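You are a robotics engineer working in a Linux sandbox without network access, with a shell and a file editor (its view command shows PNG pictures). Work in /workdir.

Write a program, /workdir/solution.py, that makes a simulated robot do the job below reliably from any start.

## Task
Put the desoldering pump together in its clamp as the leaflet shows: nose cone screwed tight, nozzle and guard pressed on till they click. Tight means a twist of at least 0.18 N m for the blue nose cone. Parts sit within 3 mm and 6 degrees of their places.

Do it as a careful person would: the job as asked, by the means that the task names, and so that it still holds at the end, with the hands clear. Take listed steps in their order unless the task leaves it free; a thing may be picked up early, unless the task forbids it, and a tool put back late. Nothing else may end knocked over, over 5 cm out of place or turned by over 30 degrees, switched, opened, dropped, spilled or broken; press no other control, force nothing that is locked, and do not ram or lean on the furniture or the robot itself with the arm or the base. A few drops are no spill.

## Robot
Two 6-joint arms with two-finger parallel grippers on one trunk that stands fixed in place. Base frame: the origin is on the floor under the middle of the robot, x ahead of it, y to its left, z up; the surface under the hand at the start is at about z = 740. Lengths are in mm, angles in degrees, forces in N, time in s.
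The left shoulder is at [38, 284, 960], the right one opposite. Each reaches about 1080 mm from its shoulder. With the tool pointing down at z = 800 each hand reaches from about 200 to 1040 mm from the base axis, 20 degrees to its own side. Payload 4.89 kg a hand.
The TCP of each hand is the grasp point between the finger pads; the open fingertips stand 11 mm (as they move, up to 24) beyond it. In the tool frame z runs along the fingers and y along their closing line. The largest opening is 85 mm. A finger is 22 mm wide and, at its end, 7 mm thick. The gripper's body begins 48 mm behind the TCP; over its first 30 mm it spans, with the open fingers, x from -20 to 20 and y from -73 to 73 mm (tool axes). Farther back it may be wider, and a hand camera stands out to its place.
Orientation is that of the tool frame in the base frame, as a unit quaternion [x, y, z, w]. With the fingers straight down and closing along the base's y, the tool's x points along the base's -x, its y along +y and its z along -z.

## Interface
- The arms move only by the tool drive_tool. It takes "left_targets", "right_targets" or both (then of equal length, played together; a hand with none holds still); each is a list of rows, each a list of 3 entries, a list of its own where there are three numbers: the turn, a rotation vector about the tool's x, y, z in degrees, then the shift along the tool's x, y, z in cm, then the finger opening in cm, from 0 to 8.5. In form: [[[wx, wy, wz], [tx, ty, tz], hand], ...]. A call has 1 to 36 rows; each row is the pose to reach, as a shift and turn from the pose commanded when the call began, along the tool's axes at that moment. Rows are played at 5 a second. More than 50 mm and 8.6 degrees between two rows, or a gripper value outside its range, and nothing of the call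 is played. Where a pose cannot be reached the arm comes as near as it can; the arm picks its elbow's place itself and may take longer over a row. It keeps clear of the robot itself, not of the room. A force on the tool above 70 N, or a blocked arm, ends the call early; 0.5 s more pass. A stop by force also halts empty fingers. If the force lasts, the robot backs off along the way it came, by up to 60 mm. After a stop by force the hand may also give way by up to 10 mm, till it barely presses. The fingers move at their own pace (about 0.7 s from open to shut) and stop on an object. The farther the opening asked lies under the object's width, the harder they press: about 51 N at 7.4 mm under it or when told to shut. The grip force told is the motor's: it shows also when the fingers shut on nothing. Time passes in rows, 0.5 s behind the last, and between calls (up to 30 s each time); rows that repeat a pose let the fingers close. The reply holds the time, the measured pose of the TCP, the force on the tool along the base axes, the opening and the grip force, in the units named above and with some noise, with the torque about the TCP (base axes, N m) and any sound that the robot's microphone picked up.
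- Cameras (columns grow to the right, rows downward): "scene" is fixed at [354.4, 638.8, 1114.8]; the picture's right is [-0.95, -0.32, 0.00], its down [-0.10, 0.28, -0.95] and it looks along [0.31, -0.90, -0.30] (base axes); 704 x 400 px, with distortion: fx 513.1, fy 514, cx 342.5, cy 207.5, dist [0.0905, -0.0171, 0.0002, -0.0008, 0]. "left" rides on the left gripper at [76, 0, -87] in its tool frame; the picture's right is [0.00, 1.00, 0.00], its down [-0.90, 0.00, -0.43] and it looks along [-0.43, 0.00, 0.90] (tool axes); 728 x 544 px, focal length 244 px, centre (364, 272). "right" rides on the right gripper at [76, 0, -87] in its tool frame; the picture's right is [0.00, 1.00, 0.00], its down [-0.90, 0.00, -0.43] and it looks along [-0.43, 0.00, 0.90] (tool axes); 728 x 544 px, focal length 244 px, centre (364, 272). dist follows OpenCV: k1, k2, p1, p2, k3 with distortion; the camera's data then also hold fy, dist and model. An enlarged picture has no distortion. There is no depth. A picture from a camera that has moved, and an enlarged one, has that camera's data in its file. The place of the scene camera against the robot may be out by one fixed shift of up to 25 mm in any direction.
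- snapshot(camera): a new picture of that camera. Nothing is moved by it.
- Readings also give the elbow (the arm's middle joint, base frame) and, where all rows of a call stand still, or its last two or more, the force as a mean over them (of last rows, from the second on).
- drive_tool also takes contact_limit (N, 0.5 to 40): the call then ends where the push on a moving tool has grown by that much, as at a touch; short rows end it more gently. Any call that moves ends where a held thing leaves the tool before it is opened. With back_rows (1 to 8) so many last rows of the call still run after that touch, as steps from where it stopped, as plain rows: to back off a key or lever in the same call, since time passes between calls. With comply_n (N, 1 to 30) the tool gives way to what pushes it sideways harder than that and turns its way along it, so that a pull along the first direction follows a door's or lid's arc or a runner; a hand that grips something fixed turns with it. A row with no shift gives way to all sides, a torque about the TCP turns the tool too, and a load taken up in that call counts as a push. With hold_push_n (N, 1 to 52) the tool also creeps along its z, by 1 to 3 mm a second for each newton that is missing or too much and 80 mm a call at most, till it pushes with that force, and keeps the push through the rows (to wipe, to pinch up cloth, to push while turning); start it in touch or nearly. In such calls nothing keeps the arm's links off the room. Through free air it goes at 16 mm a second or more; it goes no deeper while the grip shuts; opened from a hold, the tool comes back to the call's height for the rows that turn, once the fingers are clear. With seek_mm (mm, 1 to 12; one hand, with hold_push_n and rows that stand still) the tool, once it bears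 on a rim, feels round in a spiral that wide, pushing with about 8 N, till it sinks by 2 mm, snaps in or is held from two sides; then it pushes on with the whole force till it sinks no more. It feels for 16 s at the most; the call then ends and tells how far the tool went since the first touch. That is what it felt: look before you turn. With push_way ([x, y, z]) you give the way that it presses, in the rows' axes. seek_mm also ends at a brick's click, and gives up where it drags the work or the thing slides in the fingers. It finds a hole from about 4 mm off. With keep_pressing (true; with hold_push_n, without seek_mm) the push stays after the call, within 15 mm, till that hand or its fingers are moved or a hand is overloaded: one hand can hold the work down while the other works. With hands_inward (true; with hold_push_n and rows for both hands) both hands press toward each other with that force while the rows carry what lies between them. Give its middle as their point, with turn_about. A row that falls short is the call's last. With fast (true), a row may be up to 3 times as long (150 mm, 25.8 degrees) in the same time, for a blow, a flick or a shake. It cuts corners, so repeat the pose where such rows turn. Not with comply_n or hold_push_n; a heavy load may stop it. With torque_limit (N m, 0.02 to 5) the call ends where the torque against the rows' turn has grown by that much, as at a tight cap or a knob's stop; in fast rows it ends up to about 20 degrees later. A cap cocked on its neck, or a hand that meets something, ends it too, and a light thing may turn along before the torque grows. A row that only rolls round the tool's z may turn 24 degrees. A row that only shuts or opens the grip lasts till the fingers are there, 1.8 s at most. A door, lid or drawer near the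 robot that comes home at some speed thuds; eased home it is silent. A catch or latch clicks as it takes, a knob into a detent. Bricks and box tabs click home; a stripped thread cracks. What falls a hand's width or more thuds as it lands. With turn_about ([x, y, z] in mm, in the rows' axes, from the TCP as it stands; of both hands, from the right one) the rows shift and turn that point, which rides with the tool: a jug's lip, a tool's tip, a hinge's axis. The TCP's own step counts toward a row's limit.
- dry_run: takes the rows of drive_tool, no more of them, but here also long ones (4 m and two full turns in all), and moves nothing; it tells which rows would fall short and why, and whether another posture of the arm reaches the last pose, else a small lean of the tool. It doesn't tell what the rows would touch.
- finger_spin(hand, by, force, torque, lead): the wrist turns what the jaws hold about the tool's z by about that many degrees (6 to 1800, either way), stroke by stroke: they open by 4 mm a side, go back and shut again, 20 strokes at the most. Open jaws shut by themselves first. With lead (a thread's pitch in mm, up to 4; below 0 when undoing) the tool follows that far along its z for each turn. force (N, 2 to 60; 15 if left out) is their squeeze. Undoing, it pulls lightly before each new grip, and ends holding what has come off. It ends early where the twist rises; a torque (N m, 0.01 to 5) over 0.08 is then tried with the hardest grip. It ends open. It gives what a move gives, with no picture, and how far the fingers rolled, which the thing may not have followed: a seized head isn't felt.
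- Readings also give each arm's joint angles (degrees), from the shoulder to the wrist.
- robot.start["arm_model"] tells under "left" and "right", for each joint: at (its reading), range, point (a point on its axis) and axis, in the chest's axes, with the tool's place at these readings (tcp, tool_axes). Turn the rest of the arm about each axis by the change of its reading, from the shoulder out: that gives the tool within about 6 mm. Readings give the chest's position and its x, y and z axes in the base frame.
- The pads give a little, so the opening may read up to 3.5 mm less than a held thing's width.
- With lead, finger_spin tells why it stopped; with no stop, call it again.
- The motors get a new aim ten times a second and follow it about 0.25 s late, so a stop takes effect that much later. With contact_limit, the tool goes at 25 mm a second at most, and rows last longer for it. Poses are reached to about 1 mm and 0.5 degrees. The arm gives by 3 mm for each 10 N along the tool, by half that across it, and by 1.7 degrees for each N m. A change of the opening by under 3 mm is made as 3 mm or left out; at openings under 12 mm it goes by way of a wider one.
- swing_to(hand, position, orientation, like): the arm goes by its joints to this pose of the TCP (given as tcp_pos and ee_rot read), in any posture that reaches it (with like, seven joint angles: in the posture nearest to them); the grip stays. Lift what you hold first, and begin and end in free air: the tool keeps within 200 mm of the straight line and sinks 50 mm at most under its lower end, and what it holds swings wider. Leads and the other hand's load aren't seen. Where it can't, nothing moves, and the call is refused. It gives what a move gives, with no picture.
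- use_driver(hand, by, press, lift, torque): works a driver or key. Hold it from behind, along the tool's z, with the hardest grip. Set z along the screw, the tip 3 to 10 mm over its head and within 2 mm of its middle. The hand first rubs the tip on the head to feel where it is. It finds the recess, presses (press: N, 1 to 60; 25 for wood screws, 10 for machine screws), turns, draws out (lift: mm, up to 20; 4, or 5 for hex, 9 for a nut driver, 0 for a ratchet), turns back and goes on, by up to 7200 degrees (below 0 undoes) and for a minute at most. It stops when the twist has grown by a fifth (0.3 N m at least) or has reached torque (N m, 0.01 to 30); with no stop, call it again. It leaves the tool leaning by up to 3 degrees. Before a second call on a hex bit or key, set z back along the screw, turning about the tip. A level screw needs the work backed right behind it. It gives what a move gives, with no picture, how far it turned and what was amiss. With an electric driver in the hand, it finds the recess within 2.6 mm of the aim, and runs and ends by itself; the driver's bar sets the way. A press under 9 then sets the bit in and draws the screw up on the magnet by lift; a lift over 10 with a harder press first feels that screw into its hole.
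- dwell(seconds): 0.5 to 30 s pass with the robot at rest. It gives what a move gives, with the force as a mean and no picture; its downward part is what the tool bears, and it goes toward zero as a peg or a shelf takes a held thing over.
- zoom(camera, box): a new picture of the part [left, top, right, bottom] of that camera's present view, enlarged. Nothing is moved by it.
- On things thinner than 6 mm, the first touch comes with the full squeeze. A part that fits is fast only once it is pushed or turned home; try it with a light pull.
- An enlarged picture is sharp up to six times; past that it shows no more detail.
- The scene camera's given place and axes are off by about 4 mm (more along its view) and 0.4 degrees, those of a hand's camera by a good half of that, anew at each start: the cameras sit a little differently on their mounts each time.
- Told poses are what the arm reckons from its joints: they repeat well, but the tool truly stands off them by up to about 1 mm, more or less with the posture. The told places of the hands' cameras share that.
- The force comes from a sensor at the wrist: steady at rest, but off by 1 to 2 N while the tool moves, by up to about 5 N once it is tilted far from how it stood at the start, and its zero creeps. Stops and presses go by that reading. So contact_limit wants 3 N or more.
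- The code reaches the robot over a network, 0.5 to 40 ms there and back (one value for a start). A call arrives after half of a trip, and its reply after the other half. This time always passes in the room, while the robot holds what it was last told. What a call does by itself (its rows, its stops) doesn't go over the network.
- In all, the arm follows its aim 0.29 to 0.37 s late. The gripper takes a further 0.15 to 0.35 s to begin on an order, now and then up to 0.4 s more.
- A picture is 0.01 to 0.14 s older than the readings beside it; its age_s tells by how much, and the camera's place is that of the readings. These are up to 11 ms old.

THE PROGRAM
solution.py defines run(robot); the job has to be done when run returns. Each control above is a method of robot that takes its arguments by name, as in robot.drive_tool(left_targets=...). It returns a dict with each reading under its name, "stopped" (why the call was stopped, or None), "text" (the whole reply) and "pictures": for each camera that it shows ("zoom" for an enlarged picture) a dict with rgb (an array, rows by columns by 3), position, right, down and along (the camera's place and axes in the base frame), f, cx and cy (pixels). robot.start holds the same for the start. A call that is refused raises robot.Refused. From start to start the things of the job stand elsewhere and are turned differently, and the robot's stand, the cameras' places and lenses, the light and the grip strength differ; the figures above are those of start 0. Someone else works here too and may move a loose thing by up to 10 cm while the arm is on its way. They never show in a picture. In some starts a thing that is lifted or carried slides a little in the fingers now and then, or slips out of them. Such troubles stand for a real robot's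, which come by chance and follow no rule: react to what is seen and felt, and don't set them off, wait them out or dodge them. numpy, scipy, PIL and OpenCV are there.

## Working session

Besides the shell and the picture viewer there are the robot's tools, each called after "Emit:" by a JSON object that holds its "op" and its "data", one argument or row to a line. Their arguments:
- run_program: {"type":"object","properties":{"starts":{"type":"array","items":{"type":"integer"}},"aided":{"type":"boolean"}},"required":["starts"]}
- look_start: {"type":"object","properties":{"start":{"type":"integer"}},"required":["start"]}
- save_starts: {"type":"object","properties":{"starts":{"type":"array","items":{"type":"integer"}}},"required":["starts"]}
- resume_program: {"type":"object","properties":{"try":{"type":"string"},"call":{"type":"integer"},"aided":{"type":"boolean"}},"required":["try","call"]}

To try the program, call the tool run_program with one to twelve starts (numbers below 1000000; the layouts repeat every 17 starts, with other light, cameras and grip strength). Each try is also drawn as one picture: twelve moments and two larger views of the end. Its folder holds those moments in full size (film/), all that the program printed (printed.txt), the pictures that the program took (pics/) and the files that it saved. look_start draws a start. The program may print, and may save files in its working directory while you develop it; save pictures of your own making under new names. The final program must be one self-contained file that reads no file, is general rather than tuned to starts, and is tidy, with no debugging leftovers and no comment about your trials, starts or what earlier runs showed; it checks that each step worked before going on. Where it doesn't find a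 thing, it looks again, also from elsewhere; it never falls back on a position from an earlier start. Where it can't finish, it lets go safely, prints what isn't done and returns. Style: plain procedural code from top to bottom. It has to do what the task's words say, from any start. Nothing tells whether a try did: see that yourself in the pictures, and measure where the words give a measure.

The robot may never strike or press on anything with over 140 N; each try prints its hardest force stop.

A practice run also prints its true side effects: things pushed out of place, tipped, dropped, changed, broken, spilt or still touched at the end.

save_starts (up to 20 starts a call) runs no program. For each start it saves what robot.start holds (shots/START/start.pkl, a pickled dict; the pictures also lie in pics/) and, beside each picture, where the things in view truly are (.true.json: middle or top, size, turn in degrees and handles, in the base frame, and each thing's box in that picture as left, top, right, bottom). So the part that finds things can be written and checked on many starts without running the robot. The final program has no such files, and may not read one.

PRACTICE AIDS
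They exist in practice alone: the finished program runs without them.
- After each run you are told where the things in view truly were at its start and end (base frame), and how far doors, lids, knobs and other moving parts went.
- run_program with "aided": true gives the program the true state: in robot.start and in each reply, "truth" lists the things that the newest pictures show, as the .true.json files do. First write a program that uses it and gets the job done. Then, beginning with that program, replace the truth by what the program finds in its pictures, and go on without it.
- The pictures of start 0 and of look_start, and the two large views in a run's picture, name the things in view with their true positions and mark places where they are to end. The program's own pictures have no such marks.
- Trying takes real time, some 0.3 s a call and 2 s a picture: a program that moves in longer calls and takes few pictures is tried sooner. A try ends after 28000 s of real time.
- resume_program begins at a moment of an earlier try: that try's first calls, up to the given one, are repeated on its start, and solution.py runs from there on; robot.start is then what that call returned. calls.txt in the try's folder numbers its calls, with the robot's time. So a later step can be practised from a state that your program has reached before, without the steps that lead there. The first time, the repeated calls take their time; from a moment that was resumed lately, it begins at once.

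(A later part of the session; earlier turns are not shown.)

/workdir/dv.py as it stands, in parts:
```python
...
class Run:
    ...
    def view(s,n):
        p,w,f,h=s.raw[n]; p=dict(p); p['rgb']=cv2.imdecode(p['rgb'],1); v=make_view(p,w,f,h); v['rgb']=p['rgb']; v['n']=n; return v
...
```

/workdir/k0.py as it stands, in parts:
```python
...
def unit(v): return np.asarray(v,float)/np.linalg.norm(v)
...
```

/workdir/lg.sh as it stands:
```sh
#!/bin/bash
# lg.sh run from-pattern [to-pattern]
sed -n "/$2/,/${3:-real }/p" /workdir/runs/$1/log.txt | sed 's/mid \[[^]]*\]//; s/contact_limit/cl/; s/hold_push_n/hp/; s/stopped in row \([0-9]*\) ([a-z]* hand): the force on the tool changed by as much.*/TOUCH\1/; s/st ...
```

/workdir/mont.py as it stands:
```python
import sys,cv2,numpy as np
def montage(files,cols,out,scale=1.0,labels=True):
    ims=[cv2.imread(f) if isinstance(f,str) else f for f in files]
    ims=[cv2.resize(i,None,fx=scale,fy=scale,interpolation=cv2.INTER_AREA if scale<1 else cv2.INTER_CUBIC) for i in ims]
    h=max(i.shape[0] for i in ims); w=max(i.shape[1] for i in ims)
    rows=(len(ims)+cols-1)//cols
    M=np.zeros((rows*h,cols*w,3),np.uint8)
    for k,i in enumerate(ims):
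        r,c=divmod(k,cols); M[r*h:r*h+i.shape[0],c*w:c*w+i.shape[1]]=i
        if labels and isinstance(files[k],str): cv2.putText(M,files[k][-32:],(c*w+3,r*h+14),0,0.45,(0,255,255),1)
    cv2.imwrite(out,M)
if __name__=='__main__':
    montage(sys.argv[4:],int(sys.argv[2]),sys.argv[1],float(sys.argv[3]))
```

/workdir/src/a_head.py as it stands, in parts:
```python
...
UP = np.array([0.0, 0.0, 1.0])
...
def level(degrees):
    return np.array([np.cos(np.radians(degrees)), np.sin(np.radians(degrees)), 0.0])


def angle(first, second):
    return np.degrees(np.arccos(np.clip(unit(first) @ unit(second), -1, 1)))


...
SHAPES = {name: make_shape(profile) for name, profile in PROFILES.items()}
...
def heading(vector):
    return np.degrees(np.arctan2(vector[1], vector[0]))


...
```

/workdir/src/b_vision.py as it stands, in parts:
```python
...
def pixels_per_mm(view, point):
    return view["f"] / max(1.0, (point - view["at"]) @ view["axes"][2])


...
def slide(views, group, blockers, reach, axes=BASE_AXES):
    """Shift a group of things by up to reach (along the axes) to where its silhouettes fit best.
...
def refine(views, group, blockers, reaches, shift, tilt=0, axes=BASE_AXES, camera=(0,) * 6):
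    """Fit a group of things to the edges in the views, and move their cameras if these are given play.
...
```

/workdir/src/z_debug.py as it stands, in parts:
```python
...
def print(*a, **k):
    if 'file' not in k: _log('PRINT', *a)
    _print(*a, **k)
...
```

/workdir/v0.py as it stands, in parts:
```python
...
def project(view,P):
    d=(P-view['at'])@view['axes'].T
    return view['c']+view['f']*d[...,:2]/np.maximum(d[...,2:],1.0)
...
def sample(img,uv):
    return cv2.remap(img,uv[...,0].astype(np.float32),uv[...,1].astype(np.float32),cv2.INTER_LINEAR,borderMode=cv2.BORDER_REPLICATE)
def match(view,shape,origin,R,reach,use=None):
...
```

```bash
cd /workdir && for s in 69 70 75; do echo == $s; W=230 ./lg.sh 022_start$s "screw  *<" "STEP fit_part nozzle" | grep -A12 "TORQUE" | grep -v "watch\|look_at\| fit " | sed 's/drive r//; s/off \[[^]]*\]//' | cut -c1-130| head -40; done
```

```text
== 69
 564.4  35 [629.7, -17.1, 908.5]  F [0.6, 0.6, 0.9] Tz -0.12 op 36.6 45.8 {'hp': 18, 'torque_limit': 0.13} TORQUE30
 566.9  9 [629.7, -17.1, 908.5]  F [-2.7, -1.9, 16.8] Tz -0.06 op 36.6 46.1 {'hp': 18} 
 568.1  3 [629.6, -17.2, 908.5]  F [-3.3, -2.1, 16.8] Tz 0.14 op 36.6 46.8 {'hp': 18} 
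 569.4  3 [629.6, -17.2, 908.5]  F [-3.2, -2.0, 16.6] Tz 0.13 op 36.6 46.4 {'hp': 18} 
 570.7  3 [629.6, -17.1, 908.4]  F [-3.8, -2.5, 16.1] Tz 0.22 op 36.6 46.1 {'hp': 18} 
 572.0  3 [629.6, -17.0, 908.3]  F [-4.5, -2.5, 19.1] Tz 0.22 op 36.6 45.7 {'hp': 18} 
 573.2  3 [629.7, -17.0, 908.1]  F [-4.4, -2.1, 18.3] Tz 0.22 op 36.6 45.9 {'hp': 18} 
 574.5  3 [629.8, -16.8, 907.9]  F [-4.4, -2.0, 16.8] Tz 0.22 op 36.6 45.8 {'hp': 18} 
 575.8  3 [629.9, -16.7, 907.5]  F [-3.3, -2.3, 16.1] Tz 0.15 op 36.6 45.5 {'hp': 18} 
 577.0  3 [630.0, -16.6, 907.4]  F [-3.3, 0.4, 16.6] Tz 0.19 op 36.3 44.6 {'hp': 18} 
 579.1  3 [630.0, -16.7, 907.4]  F [0.2, 0.2, 0.2] Tz 0.0 op 50.3 0.0 {} 
 581.2 = (right, 0.20)
--
 602.9  35 [630.6, -16.6, 909.0]  F [0.0, -0.3, 1.3] Tz -0.26 op 36.3 46.1 {'hp': 18, 'torque_limit': 0.13} TORQUE2
 605.4  9 [630.6, -16.7, 908.9]  F [-2.1, -1.3, 16.3] Tz -0.12 op 36.3 45.5 {'hp': 18} 
 606.7  3 [630.5, -16.6, 908.9]  F [-2.2, -1.7, 16.2] Tz 0.28 op 36.3 45.7 {'hp': 18} 
 607.9  3 [630.5, -16.6, 908.8]  F [-2.5, -1.3, 15.9] Tz 0.35 op 36.3 46.0 {'hp': 18} 
 610.0  3 [630.5, -16.7, 908.8]  F [0.4, 0.0, 0.4] Tz 0.0 op 50.3 0.0 {} 
 612.1 = (right, 0.34)
 615.2 STEP fit_part nozzle after call 272
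== 70
 572.9  35 [712.1, 87.5, 909.0]  F [1.0, 0.0, 0.3] Tz -0.17 op 36.7 47.4 {'hp': 18, 'torque_limit': 0.13} TORQUE4
 575.4  9 [712.1, 87.4, 909.0]  F [-2.6, -2.6, 18.3] Tz -0.04 op 36.7 47.0 {'hp': 18} 
 576.6  3 [712.1, 87.4, 909.0]  F [-1.4, -1.7, 17.6] Tz 0.18 op 36.7 47.1 {'hp': 18} 
 577.9  3 [712.1, 87.4, 908.9]  F [-3.0, -1.7, 17.8] Tz 0.28 op 36.7 46.6 {'hp': 18} 
 579.1  3 [712.1, 87.4, 908.9]  F [-1.0, -1.6, 17.2] Tz 0.35 op 36.7 46.6 {'hp': 18} 
 581.6  3 [712.1, 87.4, 909.0]  F [1.5, 0.4, -0.3] Tz 0.02 op 51.6 0.0 {} 
 583.6 = (right, 0.33)
 586.7 screw <nose cone [712.2 87.8 880.9] tilt 0.7 hd 73>
 595.0  13 [711.6, 87.4, 910.3]  F [1.3, 0.0, 0.2] Tz 0.03 op 51.6 0.1 {'cl': 6} 
 596.7  3 [712.0, 87.6, 910.5]  F [1.6, 0.3, 0.5] Tz 0.02 op 36.5 22.9 {} 
 597.5  21 [711.8, 87.8, 910.4]  F [1.5, 0.9, -0.3] Tz -0.38 op 36.5 23.2 {'hp': 6, 'comply_n': 1, 'torque_limit': 0.13} TORQUE2
 599.7  8 [711.5, 87.7, 910.4]  F [0.2, 0.1, 4.2] Tz -0.03 op 36.5 23.2 {'hp': 4} 
 601.8  3 [711.5, 87.7, 910.4]  F [0.8, 0.2, 0.4] Tz -0.01 op 50.9 0.1 {} 
 603.8 = (right, 0.00)
 606.9 screw <nose cone [712.9 87.9 879.2] tilt 0.1 hd -19>
 615.8  13 [713.0, 88.0, 908.7]  F [1.6, -0.4, 1.1] Tz 0.01 op 50.4 0.2 {'cl': 6} 
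 618.1  3 [712.2, 87.9, 909.0]  F [-1.1, -1.3, 0.9] Tz -0.03 op 36.5 47.1 {} 
 620.5  9 [711.8, 87.7, 908.9]  F [-3.9, -3.2, 16.7] Tz -0.04 op 36.5 47.1 {'hp': 18} 
 622.8  35 [711.8, 87.7, 908.8]  F [-0.6, 0.2, 1.4] Tz -0.08 op 36.5 46.7 {'hp': 18, 'torque_limit': 0.13} TORQUE8
 625.2  9 [711.8, 87.7, 908.8]  F [-2.6, -1.6, 17.1] Tz -0.01 op 36.5 46.9 {'hp': 18} 
 626.5  3 [711.8, 87.7, 908.8]  F [-2.1, -1.6, 17.4] Tz 0.14 op 36.5 47.1 {'hp': 18} 
 627.7  3 [711.8, 87.7, 908.8]  F [-2.6, -2.2, 19.3] Tz 0.19 op 36.5 46.5 {'hp': 18} 
 629.0  3 [711.7, 87.7, 908.8]  F [-1.8, -1.6, 18.4] Tz 0.17 op 36.5 46.9 {'hp': 18} 
 630.2  3 [711.7, 87.8, 908.7]  F [-2.2, -2.8, 18.1] Tz 0.22 op 36.5 47.0 {'hp': 18} 
 631.4  3 [711.7, 87.8, 908.7]  F [-2.4, -2.6, 18.7] Tz 0.29 op 36.5 47.0 {'hp': 18} 
 632.7  3 [711.8, 87.7, 908.6]  F [-1.8, -3.1, 16.7] Tz 0.34 op 36.5 46.7 {'hp': 18} 
 634.7  3 [711.8, 87.7, 908.6]  F [1.5, -0.9, 0.1] Tz 0.04 op 50.4 0.1 {} 
 636.8 = (right, 0.33)
== 75
 576.8  35 [609.4, -5.2, 909.4]  F [0.9, -0.9, 0.2] Tz -0.11 op 36.9 35.5 {'hp': 18, 'torque_limit': 0.13} TORQUE7
 579.3  9 [609.5, -5.2, 909.4]  F [-2.6, -2.7, 16.4] Tz 0.04 op 36.9 35.8 {'hp': 18} 
 580.5  3 [609.5, -5.2, 909.4]  F [-2.8, -2.8, 18.8] Tz 0.13 op 36.9 35.2 {'hp': 18} 
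 581.8  3 [609.5, -5.2, 909.3]  F [-2.7, -2.4, 16.6] Tz 0.16 op 36.9 35.8 {'hp': 18} 
 583.0  3 [609.5, -5.2, 909.3]  F [-2.5, -1.9, 17.1] Tz 0.18 op 36.9 34.9 {'hp': 18} 
 584.3  3 [609.5, -5.2, 909.1]  F [-2.8, -1.8, 16.7] Tz 0.17 op 36.9 35.8 {'hp': 18} 
 585.6  3 [609.5, -4.8, 908.7]  F [-2.4, -1.9, 16.6] Tz 0.23 op 36.9 35.5 {'hp': 18} 
 586.8  3 [609.5, -4.8, 908.3]  F [-2.7, -2.0, 18.6] Tz 0.19 op 36.9 35.3 {'hp': 18} 
 588.1  3 [609.5, -4.8, 907.7]  F [-2.7, -1.9, 18.3] Tz 0.16 op 36.9 34.9 {'hp': 18} 
 589.3  3 [609.5, -4.7, 907.2]  F [-2.9, -1.5, 19.0] Tz 0.14 op 36.9 35.3 {'hp': 18} 
 591.4  3 [609.5, -4.8, 907.3]  F [0.4, 0.2, 0.2] Tz 0.01 op 50.9 0.0 {} 
 593.5 = (right, 0.23)
--
 611.2  35 [609.7, -5.4, 908.3]  F [1.2, 1.3, 0.2] Tz -0.22 op 36.5 34.5 {'hp': 18, 'torque_limit': 0.13} TORQUE3
 613.6  9 [609.7, -5.3, 908.3]  F [-4.6, -2.8, 20.5] Tz -0.11 op 36.5 34.7 {'hp': 18} 
 614.9  3 [609.7, -5.3, 908.2]  F [-3.1, -2.4, 17.4] Tz 0.23 op 36.5 34.7 {'hp': 18} 
 616.1  3 [609.7, -5.2, 908.1]  F [-2.7, -1.9, 16.3] Tz 0.35 op 36.5 34.6 {'hp': 18} 
 618.6  3 [609.6, -5.2, 908.1]  F [0.5, 0.0, 0.4] Tz 0.01 op 50.5 0.1 {} 
 620.7 = (right, 0.35)
 623.8 STEP fit_part nozzle after call 283
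```

```bash
cd /workdir && grep "880.9" runs/022_start70/log.txt | cut -c1-150; grep -B1 " fit .*880.9" runs/022_start70/log.txt | head -1 | cut -c1-150; n=$(grep " fit .*880.9" runs/022_start70/log.txt | sed 's/.*fit \[\([0-9]*\), \([0-9]*\)\].*/\1 \2/'); python3 dv.py 022_start70 2 0.9 $n 96 97
```

```text
 586.7   fit [77, 78] <nose cone [712.2  87.8 880.9] tilt 0.7 hd 73> mid [712.3  88.  902.9] sup 0.72 moved [ 0.2 -0.4  1.9]
 586.7  = <nose cone [712.2  87.8 880.9] tilt 0.7 hd 73>
 586.7  screw  <nose cone [712.2  87.8 880.9] tilt 0.7 hd 73>
 586.7   watch [77, 78] rim [712.   88.2 887. ] moved [-1.   1.1  0. ] sup 0.41
```

View /workdir/v/m.png

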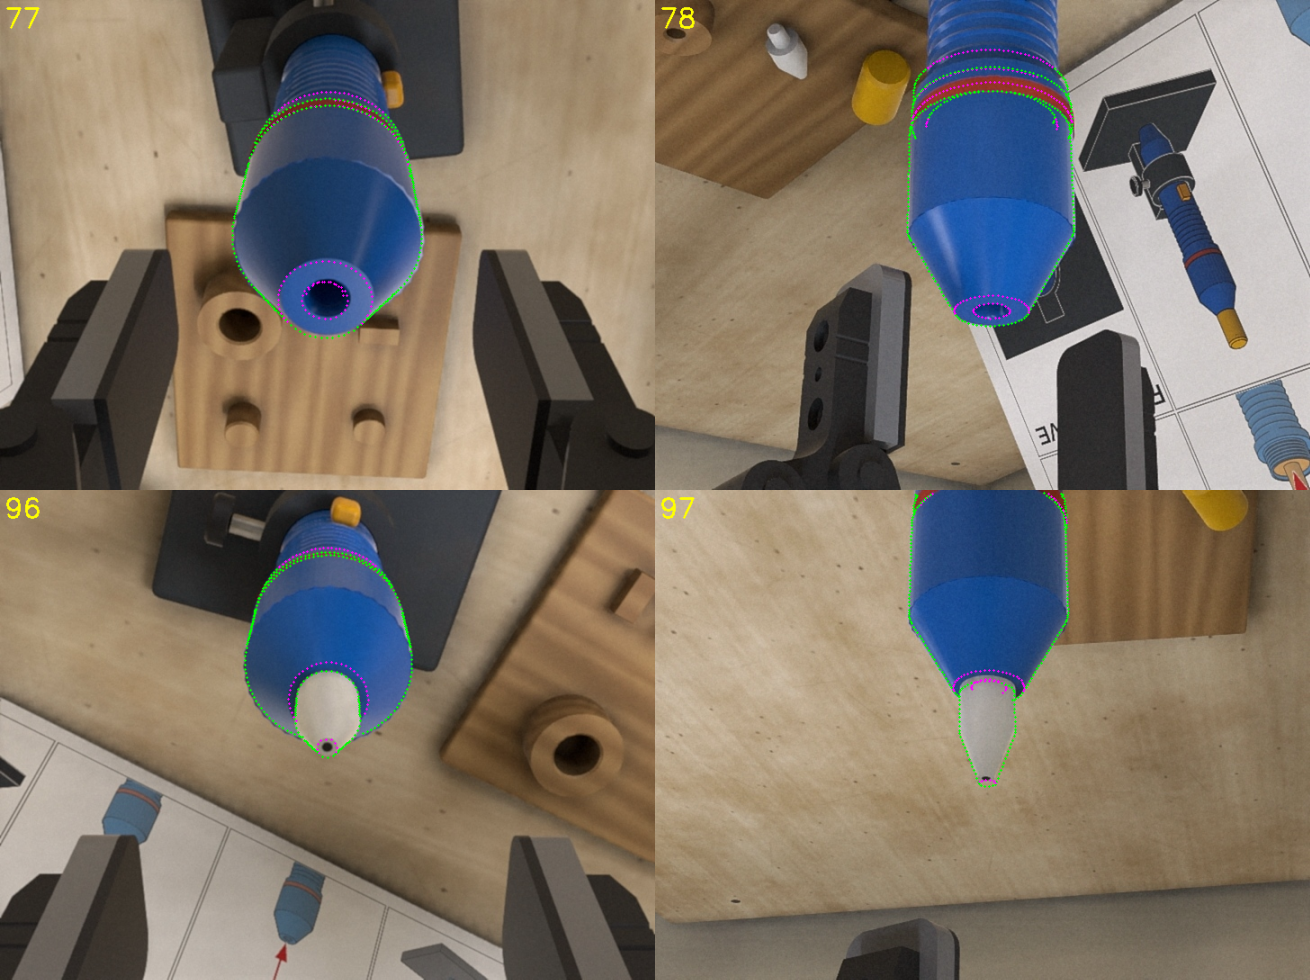

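```bash
cd /workdir && cat > t12.py <<'EOF'
from dv import *
import re
ims=[]
for s in (68,69,70,71,72,73,74,75,76,81):
    L=open('runs/022_start%d/log.txt'%s).read()
    m=re.search(r'look_at_seat\s+\w+ spring.*?watch \[(\d+), (\d+)\]',L,re.S); r=Run('022_start%d'%s)
    n=int(m.group(1)); v=r.view(n)
    rim=np.array([float(x) for x in re.search(r'watch \[%d, \d+\] rim \[([^\]]*)\]'%n,L).group(1).split()])
    c=project(v,rim).astype(int); k=int(20*pixels_per_mm(v,rim))
    ims.append(cv2.resize(v['rgb'][max(0,c[1]-k):c[1]+k,c[0]-k:c[0]+k,::-1],(300,300)))
    print(s,n,angle(v['at']-rim,UP))
montage(ims,5,'v/m.png',1)
EOF
python3 t12.py
```

```text
68 38 25.25667056092663
69 38 26.545061044508902
70 40 28.458282773908266
71 38 25.918494435760472
72 40 25.07716445164225
73 40 26.247243477291182
74 40 24.768380983665722
75 40 25.456132362261684
76 40 25.64257141765231
81 40 39.66961673996456
```

View /workdir/v/m.png

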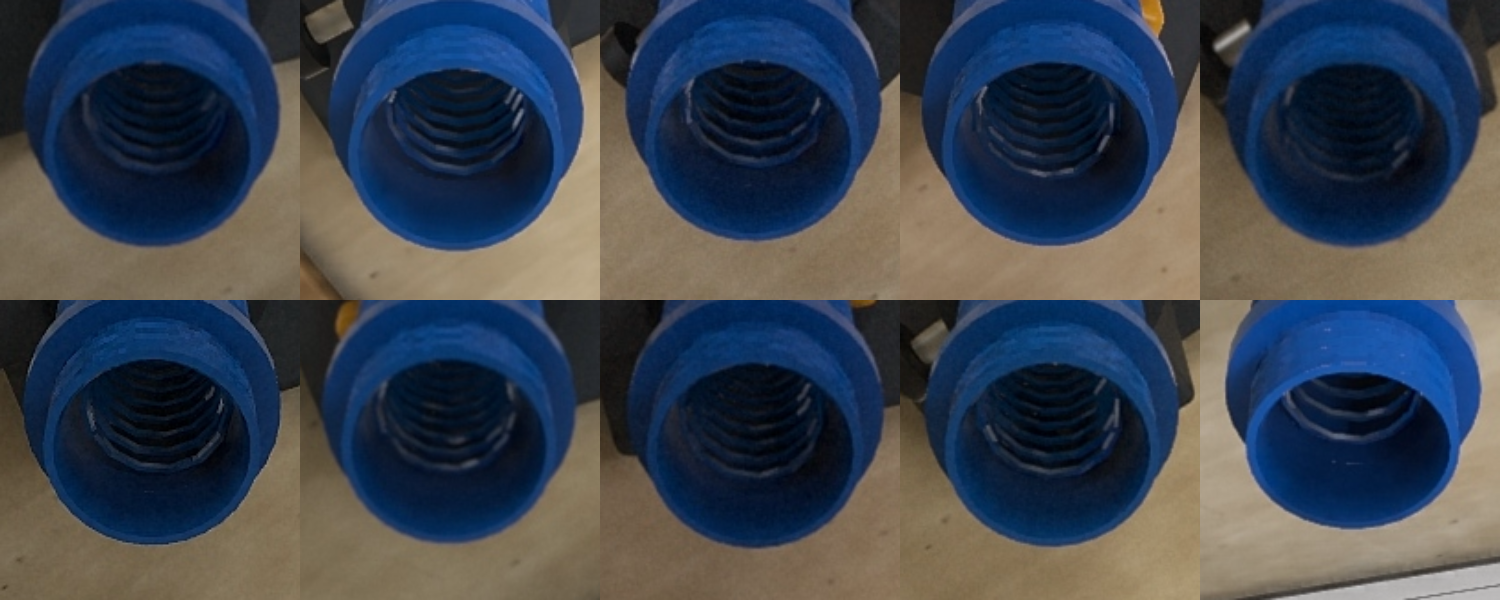

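```bash
cd /workdir && cat > t13.py <<'EOF'
from dv import *
import re
def ripple(view, rim):
    sight = unit(rim - view["at"])
    arc = np.array([level(heading(sight) + off) for off in range(-25, 26, 2)]) * SHAPES["spring"]["radius"]
    depths = np.arange(10, np.clip(19 / np.tan(np.radians(angle(sight, -UP))), 20, 45), 0.25)
    shade = sample(view["tones"][..., 2], project(view, rim + arc - depths[:, None, None] * UP)).mean(1)[:, None]
    return np.std(cv2.GaussianBlur(shade, (0, 0), 1.5) - cv2.GaussianBlur(shade, (0, 0), 10))
for s in (68,69,70,71,72,73,74,75,76,81):
    L=open('runs/022_start%d/log.txt'%s).read()
    m=re.search(r'look_at_seat\s+\w+ spring.*?watch \[(\d+), (\d+)\]',L,re.S); r=Run('022_start%d'%s)
    n=int(m.group(1)); v=r.view(n)
    rim=np.array([float(x) for x in re.search(r'watch \[%d, \d+\] rim \[([^\]]*)\]'%n,L).group(1).split()])
    out=[]
    for k in (2,3,5,6,11,12,14,15):
        u=r.view(k); rr=slide([u],[('barrel',rim,UP)],(),(8,8,0))[1]; rr=refine([u],rr,(),(1,.7,.5),(2,2,0))[0][0][1]
        out.append('%.0f:%.2f'%(angle(u['at']-rim,UP),ripple(u,rr)))
    print(s,'spring %.2f'%ripple(v,rim),out)
EOF
python3 t13.py
```

```text
68 spring 6.53 ['31:1.28', '28:0.42', '31:1.16', '27:1.23', '31:1.00', '28:1.14', '31:1.33', '28:0.41']
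69 spring 6.45 ['30:1.60', '27:0.56', '29:0.95', '27:1.36', '31:1.07', '28:1.08', '30:1.60', '27:0.50']
70 spring 7.85 ['34:0.63', '33:0.48', '27:0.74', '24:0.68', '33:0.48', '33:0.47', '28:0.92', '23:0.25']
71 spring 7.52 ['31:1.37', '27:0.71', '30:0.98', '27:1.38', '31:0.89', '28:0.93', '31:1.17', '28:0.43']
72 spring 4.45 ['34:1.43', '33:0.83', '27:0.56', '23:0.95', '33:1.47', '33:0.76', '28:0.89', '23:0.36']
73 spring 8.66 ['33:0.81', '33:1.04', '26:0.57', '24:1.06', '33:0.90', '33:1.13', '28:1.10', '23:0.34']
74 spring 6.18 ['33:0.48', '34:0.74', '28:0.33', '21:0.76', '34:0.45', '33:0.76', '27:1.14', '27:0.43']
75 spring 7.59 ['33:1.11', '33:0.86', '26:0.66', '24:1.17', '33:1.00', '33:0.91', '28:1.01', '23:0.34']
76 spring 9.73 ['34:0.92', '33:0.98', '27:0.60', '23:1.02', '33:0.94', '33:0.94', '28:0.86', '23:0.48']
81 spring 11.84 ['34:1.38', '34:0.87', '25:0.39', '30:1.86', '35:1.47', '35:0.96', '27:0.96', '27:0.43']
```

```bash
cd /workdir && cat > st.py <<'EOF'
import re,glob,sys,collections
D=collections.defaultdict(list)
for f in sorted(sum([glob.glob('runs/%s_*/log.txt'%p) for p in sys.argv[1:]],[])):
    ctx=None
    for l in open(f):
        m=re.match(r'\s*[\d.]+\s+(inspect|pick_up|set_on|look_at_seat)\s',l)
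        if m: ctx=m.group(1)
        m=re.search(r' fit \[[^\]]*\] <([a-z ]+) \[.*sup ([\d.]+)',l)
        if m: D[ctx,m.group(1)].append(float(m.group(2)))
        m=re.search(r' watch .*sup ([\d.]+)',l)
        if m: D[ctx,'watch'].append(float(m.group(1)))
for k in sorted(D):
    v=sorted(D[k]); print(k,len(v),v[:7],'median',v[len(v)//2])
EOF
python3 st.py 022
```

```text
('inspect', 'gasket') 10 [0.68, 0.69, 0.82, 0.93, 0.94, 0.94, 0.95] median 0.94
('inspect', 'guard') 10 [0.64, 0.76, 0.77, 0.78, 0.8, 0.83, 0.84] median 0.83
('inspect', 'nose cone') 10 [0.6, 0.62, 0.63, 0.67, 0.71, 0.72, 0.74] median 0.72
('inspect', 'nozzle') 14 [0.53, 0.58, 0.59, 0.59, 0.64, 0.68, 0.68] median 0.71
('inspect', 'piston') 12 [0.5, 0.55, 0.6, 0.6, 0.61, 0.66, 0.68] median 0.68
('inspect', 'seal') 13 [0.3, 0.48, 0.5, 0.52, 0.55, 0.57, 0.68] median 0.68
('inspect', 'spring') 10 [0.65, 0.72, 0.73, 0.75, 0.78, 0.78, 0.81] median 0.78
('look_at_seat', 'gasket') 9 [0.91, 0.91, 0.93, 0.94, 0.94, 0.94, 0.95] median 0.94
('look_at_seat', 'guard') 4 [0.87, 0.9, 0.9, 0.91] median 0.9
('look_at_seat', 'nose cone') 23 [0.7, 0.72, 0.72, 0.73, 0.73, 0.73, 0.73] median 0.74
('look_at_seat', 'nozzle') 27 [0.42, 0.43, 0.59, 0.6, 0.6, 0.61, 0.61] median 0.75
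('look_at_seat', 'piston') 10 [0.66, 0.66, 0.67, 0.68, 0.72, 0.79, 0.81] median 0.79
('look_at_seat', 'seal') 19 [0.32, 0.74, 0.75, 0.76, 0.78, 0.78, 0.78] median 0.79
('look_at_seat', 'spring') 10 [0.0, 0.05, 0.05, 0.05, 0.06, 0.06, 0.06] median 0.06
('look_at_seat', 'watch') 102 [0.41, 0.53, 0.53, 0.54, 0.54, 0.55, 0.55] median 0.76
('pick_up', 'gasket') 10 [0.93, 0.93, 0.94, 0.94, 0.94, 0.94, 0.94] median 0.94
('pick_up', 'guard') 4 [0.91, 0.91, 0.91, 0.91] median 0.91
('pick_up', 'nose cone') 9 [0.64, 0.65, 0.69, 0.69, 0.72, 0.73, 0.74] median 0.72
('pick_up', 'nozzle') 14 [0.56, 0.58, 0.64, 0.64, 0.68, 0.7, 0.71] median 0.75
('pick_up', 'piston') 12 [0.23, 0.76, 0.83, 0.86, 0.88, 0.88, 0.88] median 0.88
('pick_up', 'seal') 11 [0.73, 0.79, 0.8, 0.8, 0.81, 0.81, 0.82] median 0.81
('pick_up', 'small socket') 6 [0.47, 0.74, 0.77, 0.81, 0.87, 0.87] median 0.81
('pick_up', 'spring') 10 [0.47, 0.51, 0.52, 0.6, 0.67, 0.7, 0.72] median 0.7
('pick_up', 'wide socket') 1 [0.62] median 0.62
('set_on', 'gasket') 18 [0.93, 0.94, 0.94, 0.95, 0.95, 0.96, 0.96] median 0.96
('set_on', 'guard') 14 [0.11, 0.41, 0.49, 0.7, 0.72, 0.79, 0.8] median 0.81
('set_on', 'nose cone') 18 [0.65, 0.65, 0.69, 0.71, 0.71, 0.72, 0.73] median 0.75
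('set_on', 'nozzle') 16 [0.26, 0.39, 0.42, 0.44, 0.5, 0.55, 0.55] median 0.57
('set_on', 'piston') 20 [0.45, 0.46, 0.47, 0.48, 0.52, 0.53, 0.54] median 0.58
('set_on', 'seal') 20 [0.29, 0.52, 0.53, 0.53, 0.54, 0.55, 0.55] median 0.63
('set_on', 'spring') 20 [0.59, 0.59, 0.6, 0.6, 0.6, 0.63, 0.63] median 0.67
('set_on', 'watch') 63 [0.58, 0.61, 0.61, 0.62, 0.64, 0.64, 0.65] median 0.76
```

```bash
cd /workdir && grep -l "fit .*piston.*sup 0.23" runs/022_*/log.txt; f=$(grep -l "fit .*piston.*sup 0.23" runs/022_*/log.txt | cut -d/ -f2); W=170 ./lg.sh $f "STEP fit_part piston" "set_on" | head -24; cat runs/022_*/printed.txt | sort | uniq -c
```

```text
runs/022_start81/log.txt
 207.3 STEP fit_part piston after call 96
 213.9 survey rim [846.1 -21.1 887. ] boards [(1, array([ 875., -214.]), -90), (0, array([884.5, 166.5]), 265)] known ['piston', 'seal', 'gasket', 'nose cone', 'nozzle', 
 213.9 pick_up piston
 213.9 plan_grasp grasp(left cost 2.4 fit True at [918.8 162.4 807.7] lean 8 pitch 8 hold [-2.8 0. 57.7] open 24)
 222.1 fit [44] <piston [919.2 156.3 750. ] tilt 0.0 hd -144> sup 0.23 moved [-2.5 -5.9 0. ]
 222.1 PRINT piston: the piston is not where it was
 228.1 survey rim [846.1 -21.1 887. ] boards [(1, array([ 875., -214.]), -90), (0, array([884.5, 166.5]), 265)] known ['seal', 'gasket', 'nose cone', 'nozzle', 'guard']
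 228.1 inspect piston [20]
 240.9 fit [47, 48] <piston [887.7 156.6 762.2] tilt 89.4 hd 20> sup 0.78 moved 
 240.9 pick_up piston
 240.9 plan_grasp grasp(left cost 1.7 fit False at [909.2 164.5 776.6] lean 1 pitch 90 hold [-14.5 0. 23. ] open 60)
 249.0 fit [49] <piston [888. 157.1 762.1] tilt 89.9 hd 20> sup 0.86 moved [0.2 0.5 0.2]
 249.0 fit [49] <wide socket [911. 130.4 750. ] tilt 0.0 hd 71> sup 0.62 moved [-0.4 1.4 -0. ]
 249.0 plan_grasp grasp(left cost 0.8 fit False at [909.6 164.9 776.6] lean 0 pitch 90 hold [-14.5 0. 23. ] open 60)
 255.0 drive l 13 [909.8, 164.9, 776.3] off [ 0.2 -0. -0.3] F [-0.1, -0.2, 0.2] Tz 0.01 op 60.5 0.0 {'cl': 6} 
 256.9 drive l 3 [909.8, 164.8, 776.3] off [ 0.2 -0.1 -0.2] F [-0.1, -0.5, 0.0] Tz 0.01 op 46.0 17.0 {} 
 259.1 lay_down left
 263.5 drive l 7 [758.1, 177.0, 773.6] off [ 0.5 0.6 -0.6] F [0.5, -0.4, -0.2] Tz 0.02 op 46.0 16.9 {'cl': 5} 
 266.2 drive l 11 [757.8, 176.8, 766.4] off [0.2 0.4 3.2] F [0.4, -0.4, 0.7] Tz 0.03 op 46.0 17.3 {'cl': 4} TOUCH11
 267.9 drive l 3 [757.9, 176.8, 766.4] off [0.1 0. 0. ] F [0.5, -0.5, 0.1] Tz 0.04 op 58.0 0.1 {} 
 277.5 survey rim [846.1 -21.1 887. ] boards [(0, array([884.5, 166.5]), 265), (1, array([ 875., -214.]), -90)] known ['seal', 'gasket', 'nose cone', 'nozzle', 'guard']
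 277.5 inspect piston [20]
 290.6 fit [52, 53] <piston [743. 197.2 752. ] tilt 90.1 hd -20> sup 0.66 moved 
 290.6 pick_up piston
      1 Not fitted: guard
      4 Not fitted: nozzle, guard
      1 Not fitted: seal, gasket, nose cone, nozzle, guard
      4 The pump is together.
      4 guard: no clear way for the right hand
      1 guard: the guard did not go in
      4 nozzle: no clear way for the left hand
     11 nozzle: no clear way for the right hand
      4 nozzle: the nozzle does not go home
      1 nozzle: the nozzle sat askew
      1 piston: the piston is not where it was
     12 right: no clear way for the right hand
      1 seal: the fingers did not get hold of the seal
      1 seal: the seal is not on the barrel
      3 seal: there is no room to take hold of the seal
```

```bash
cd /workdir && grep -A1 "inspect  piston" runs/022_start81/log.txt | head -2 | cut -c1-170; n=$(grep -A1 "inspect  piston" runs/022_start81/log.txt | sed -n '2s/.*fit \[\([0-9]*\), \([0-9]*\)\].*/\1 \2/p');  python3 dv.py 022_start81 3 0.7 $n 44
```

```text
  84.0  inspect  piston [20]
  94.5   fit [24, 25] <piston [921.7 162.3 750. ] tilt 0.2 hd -170> mid [921.7 162.3 773. ] sup 0.76 moved 
```

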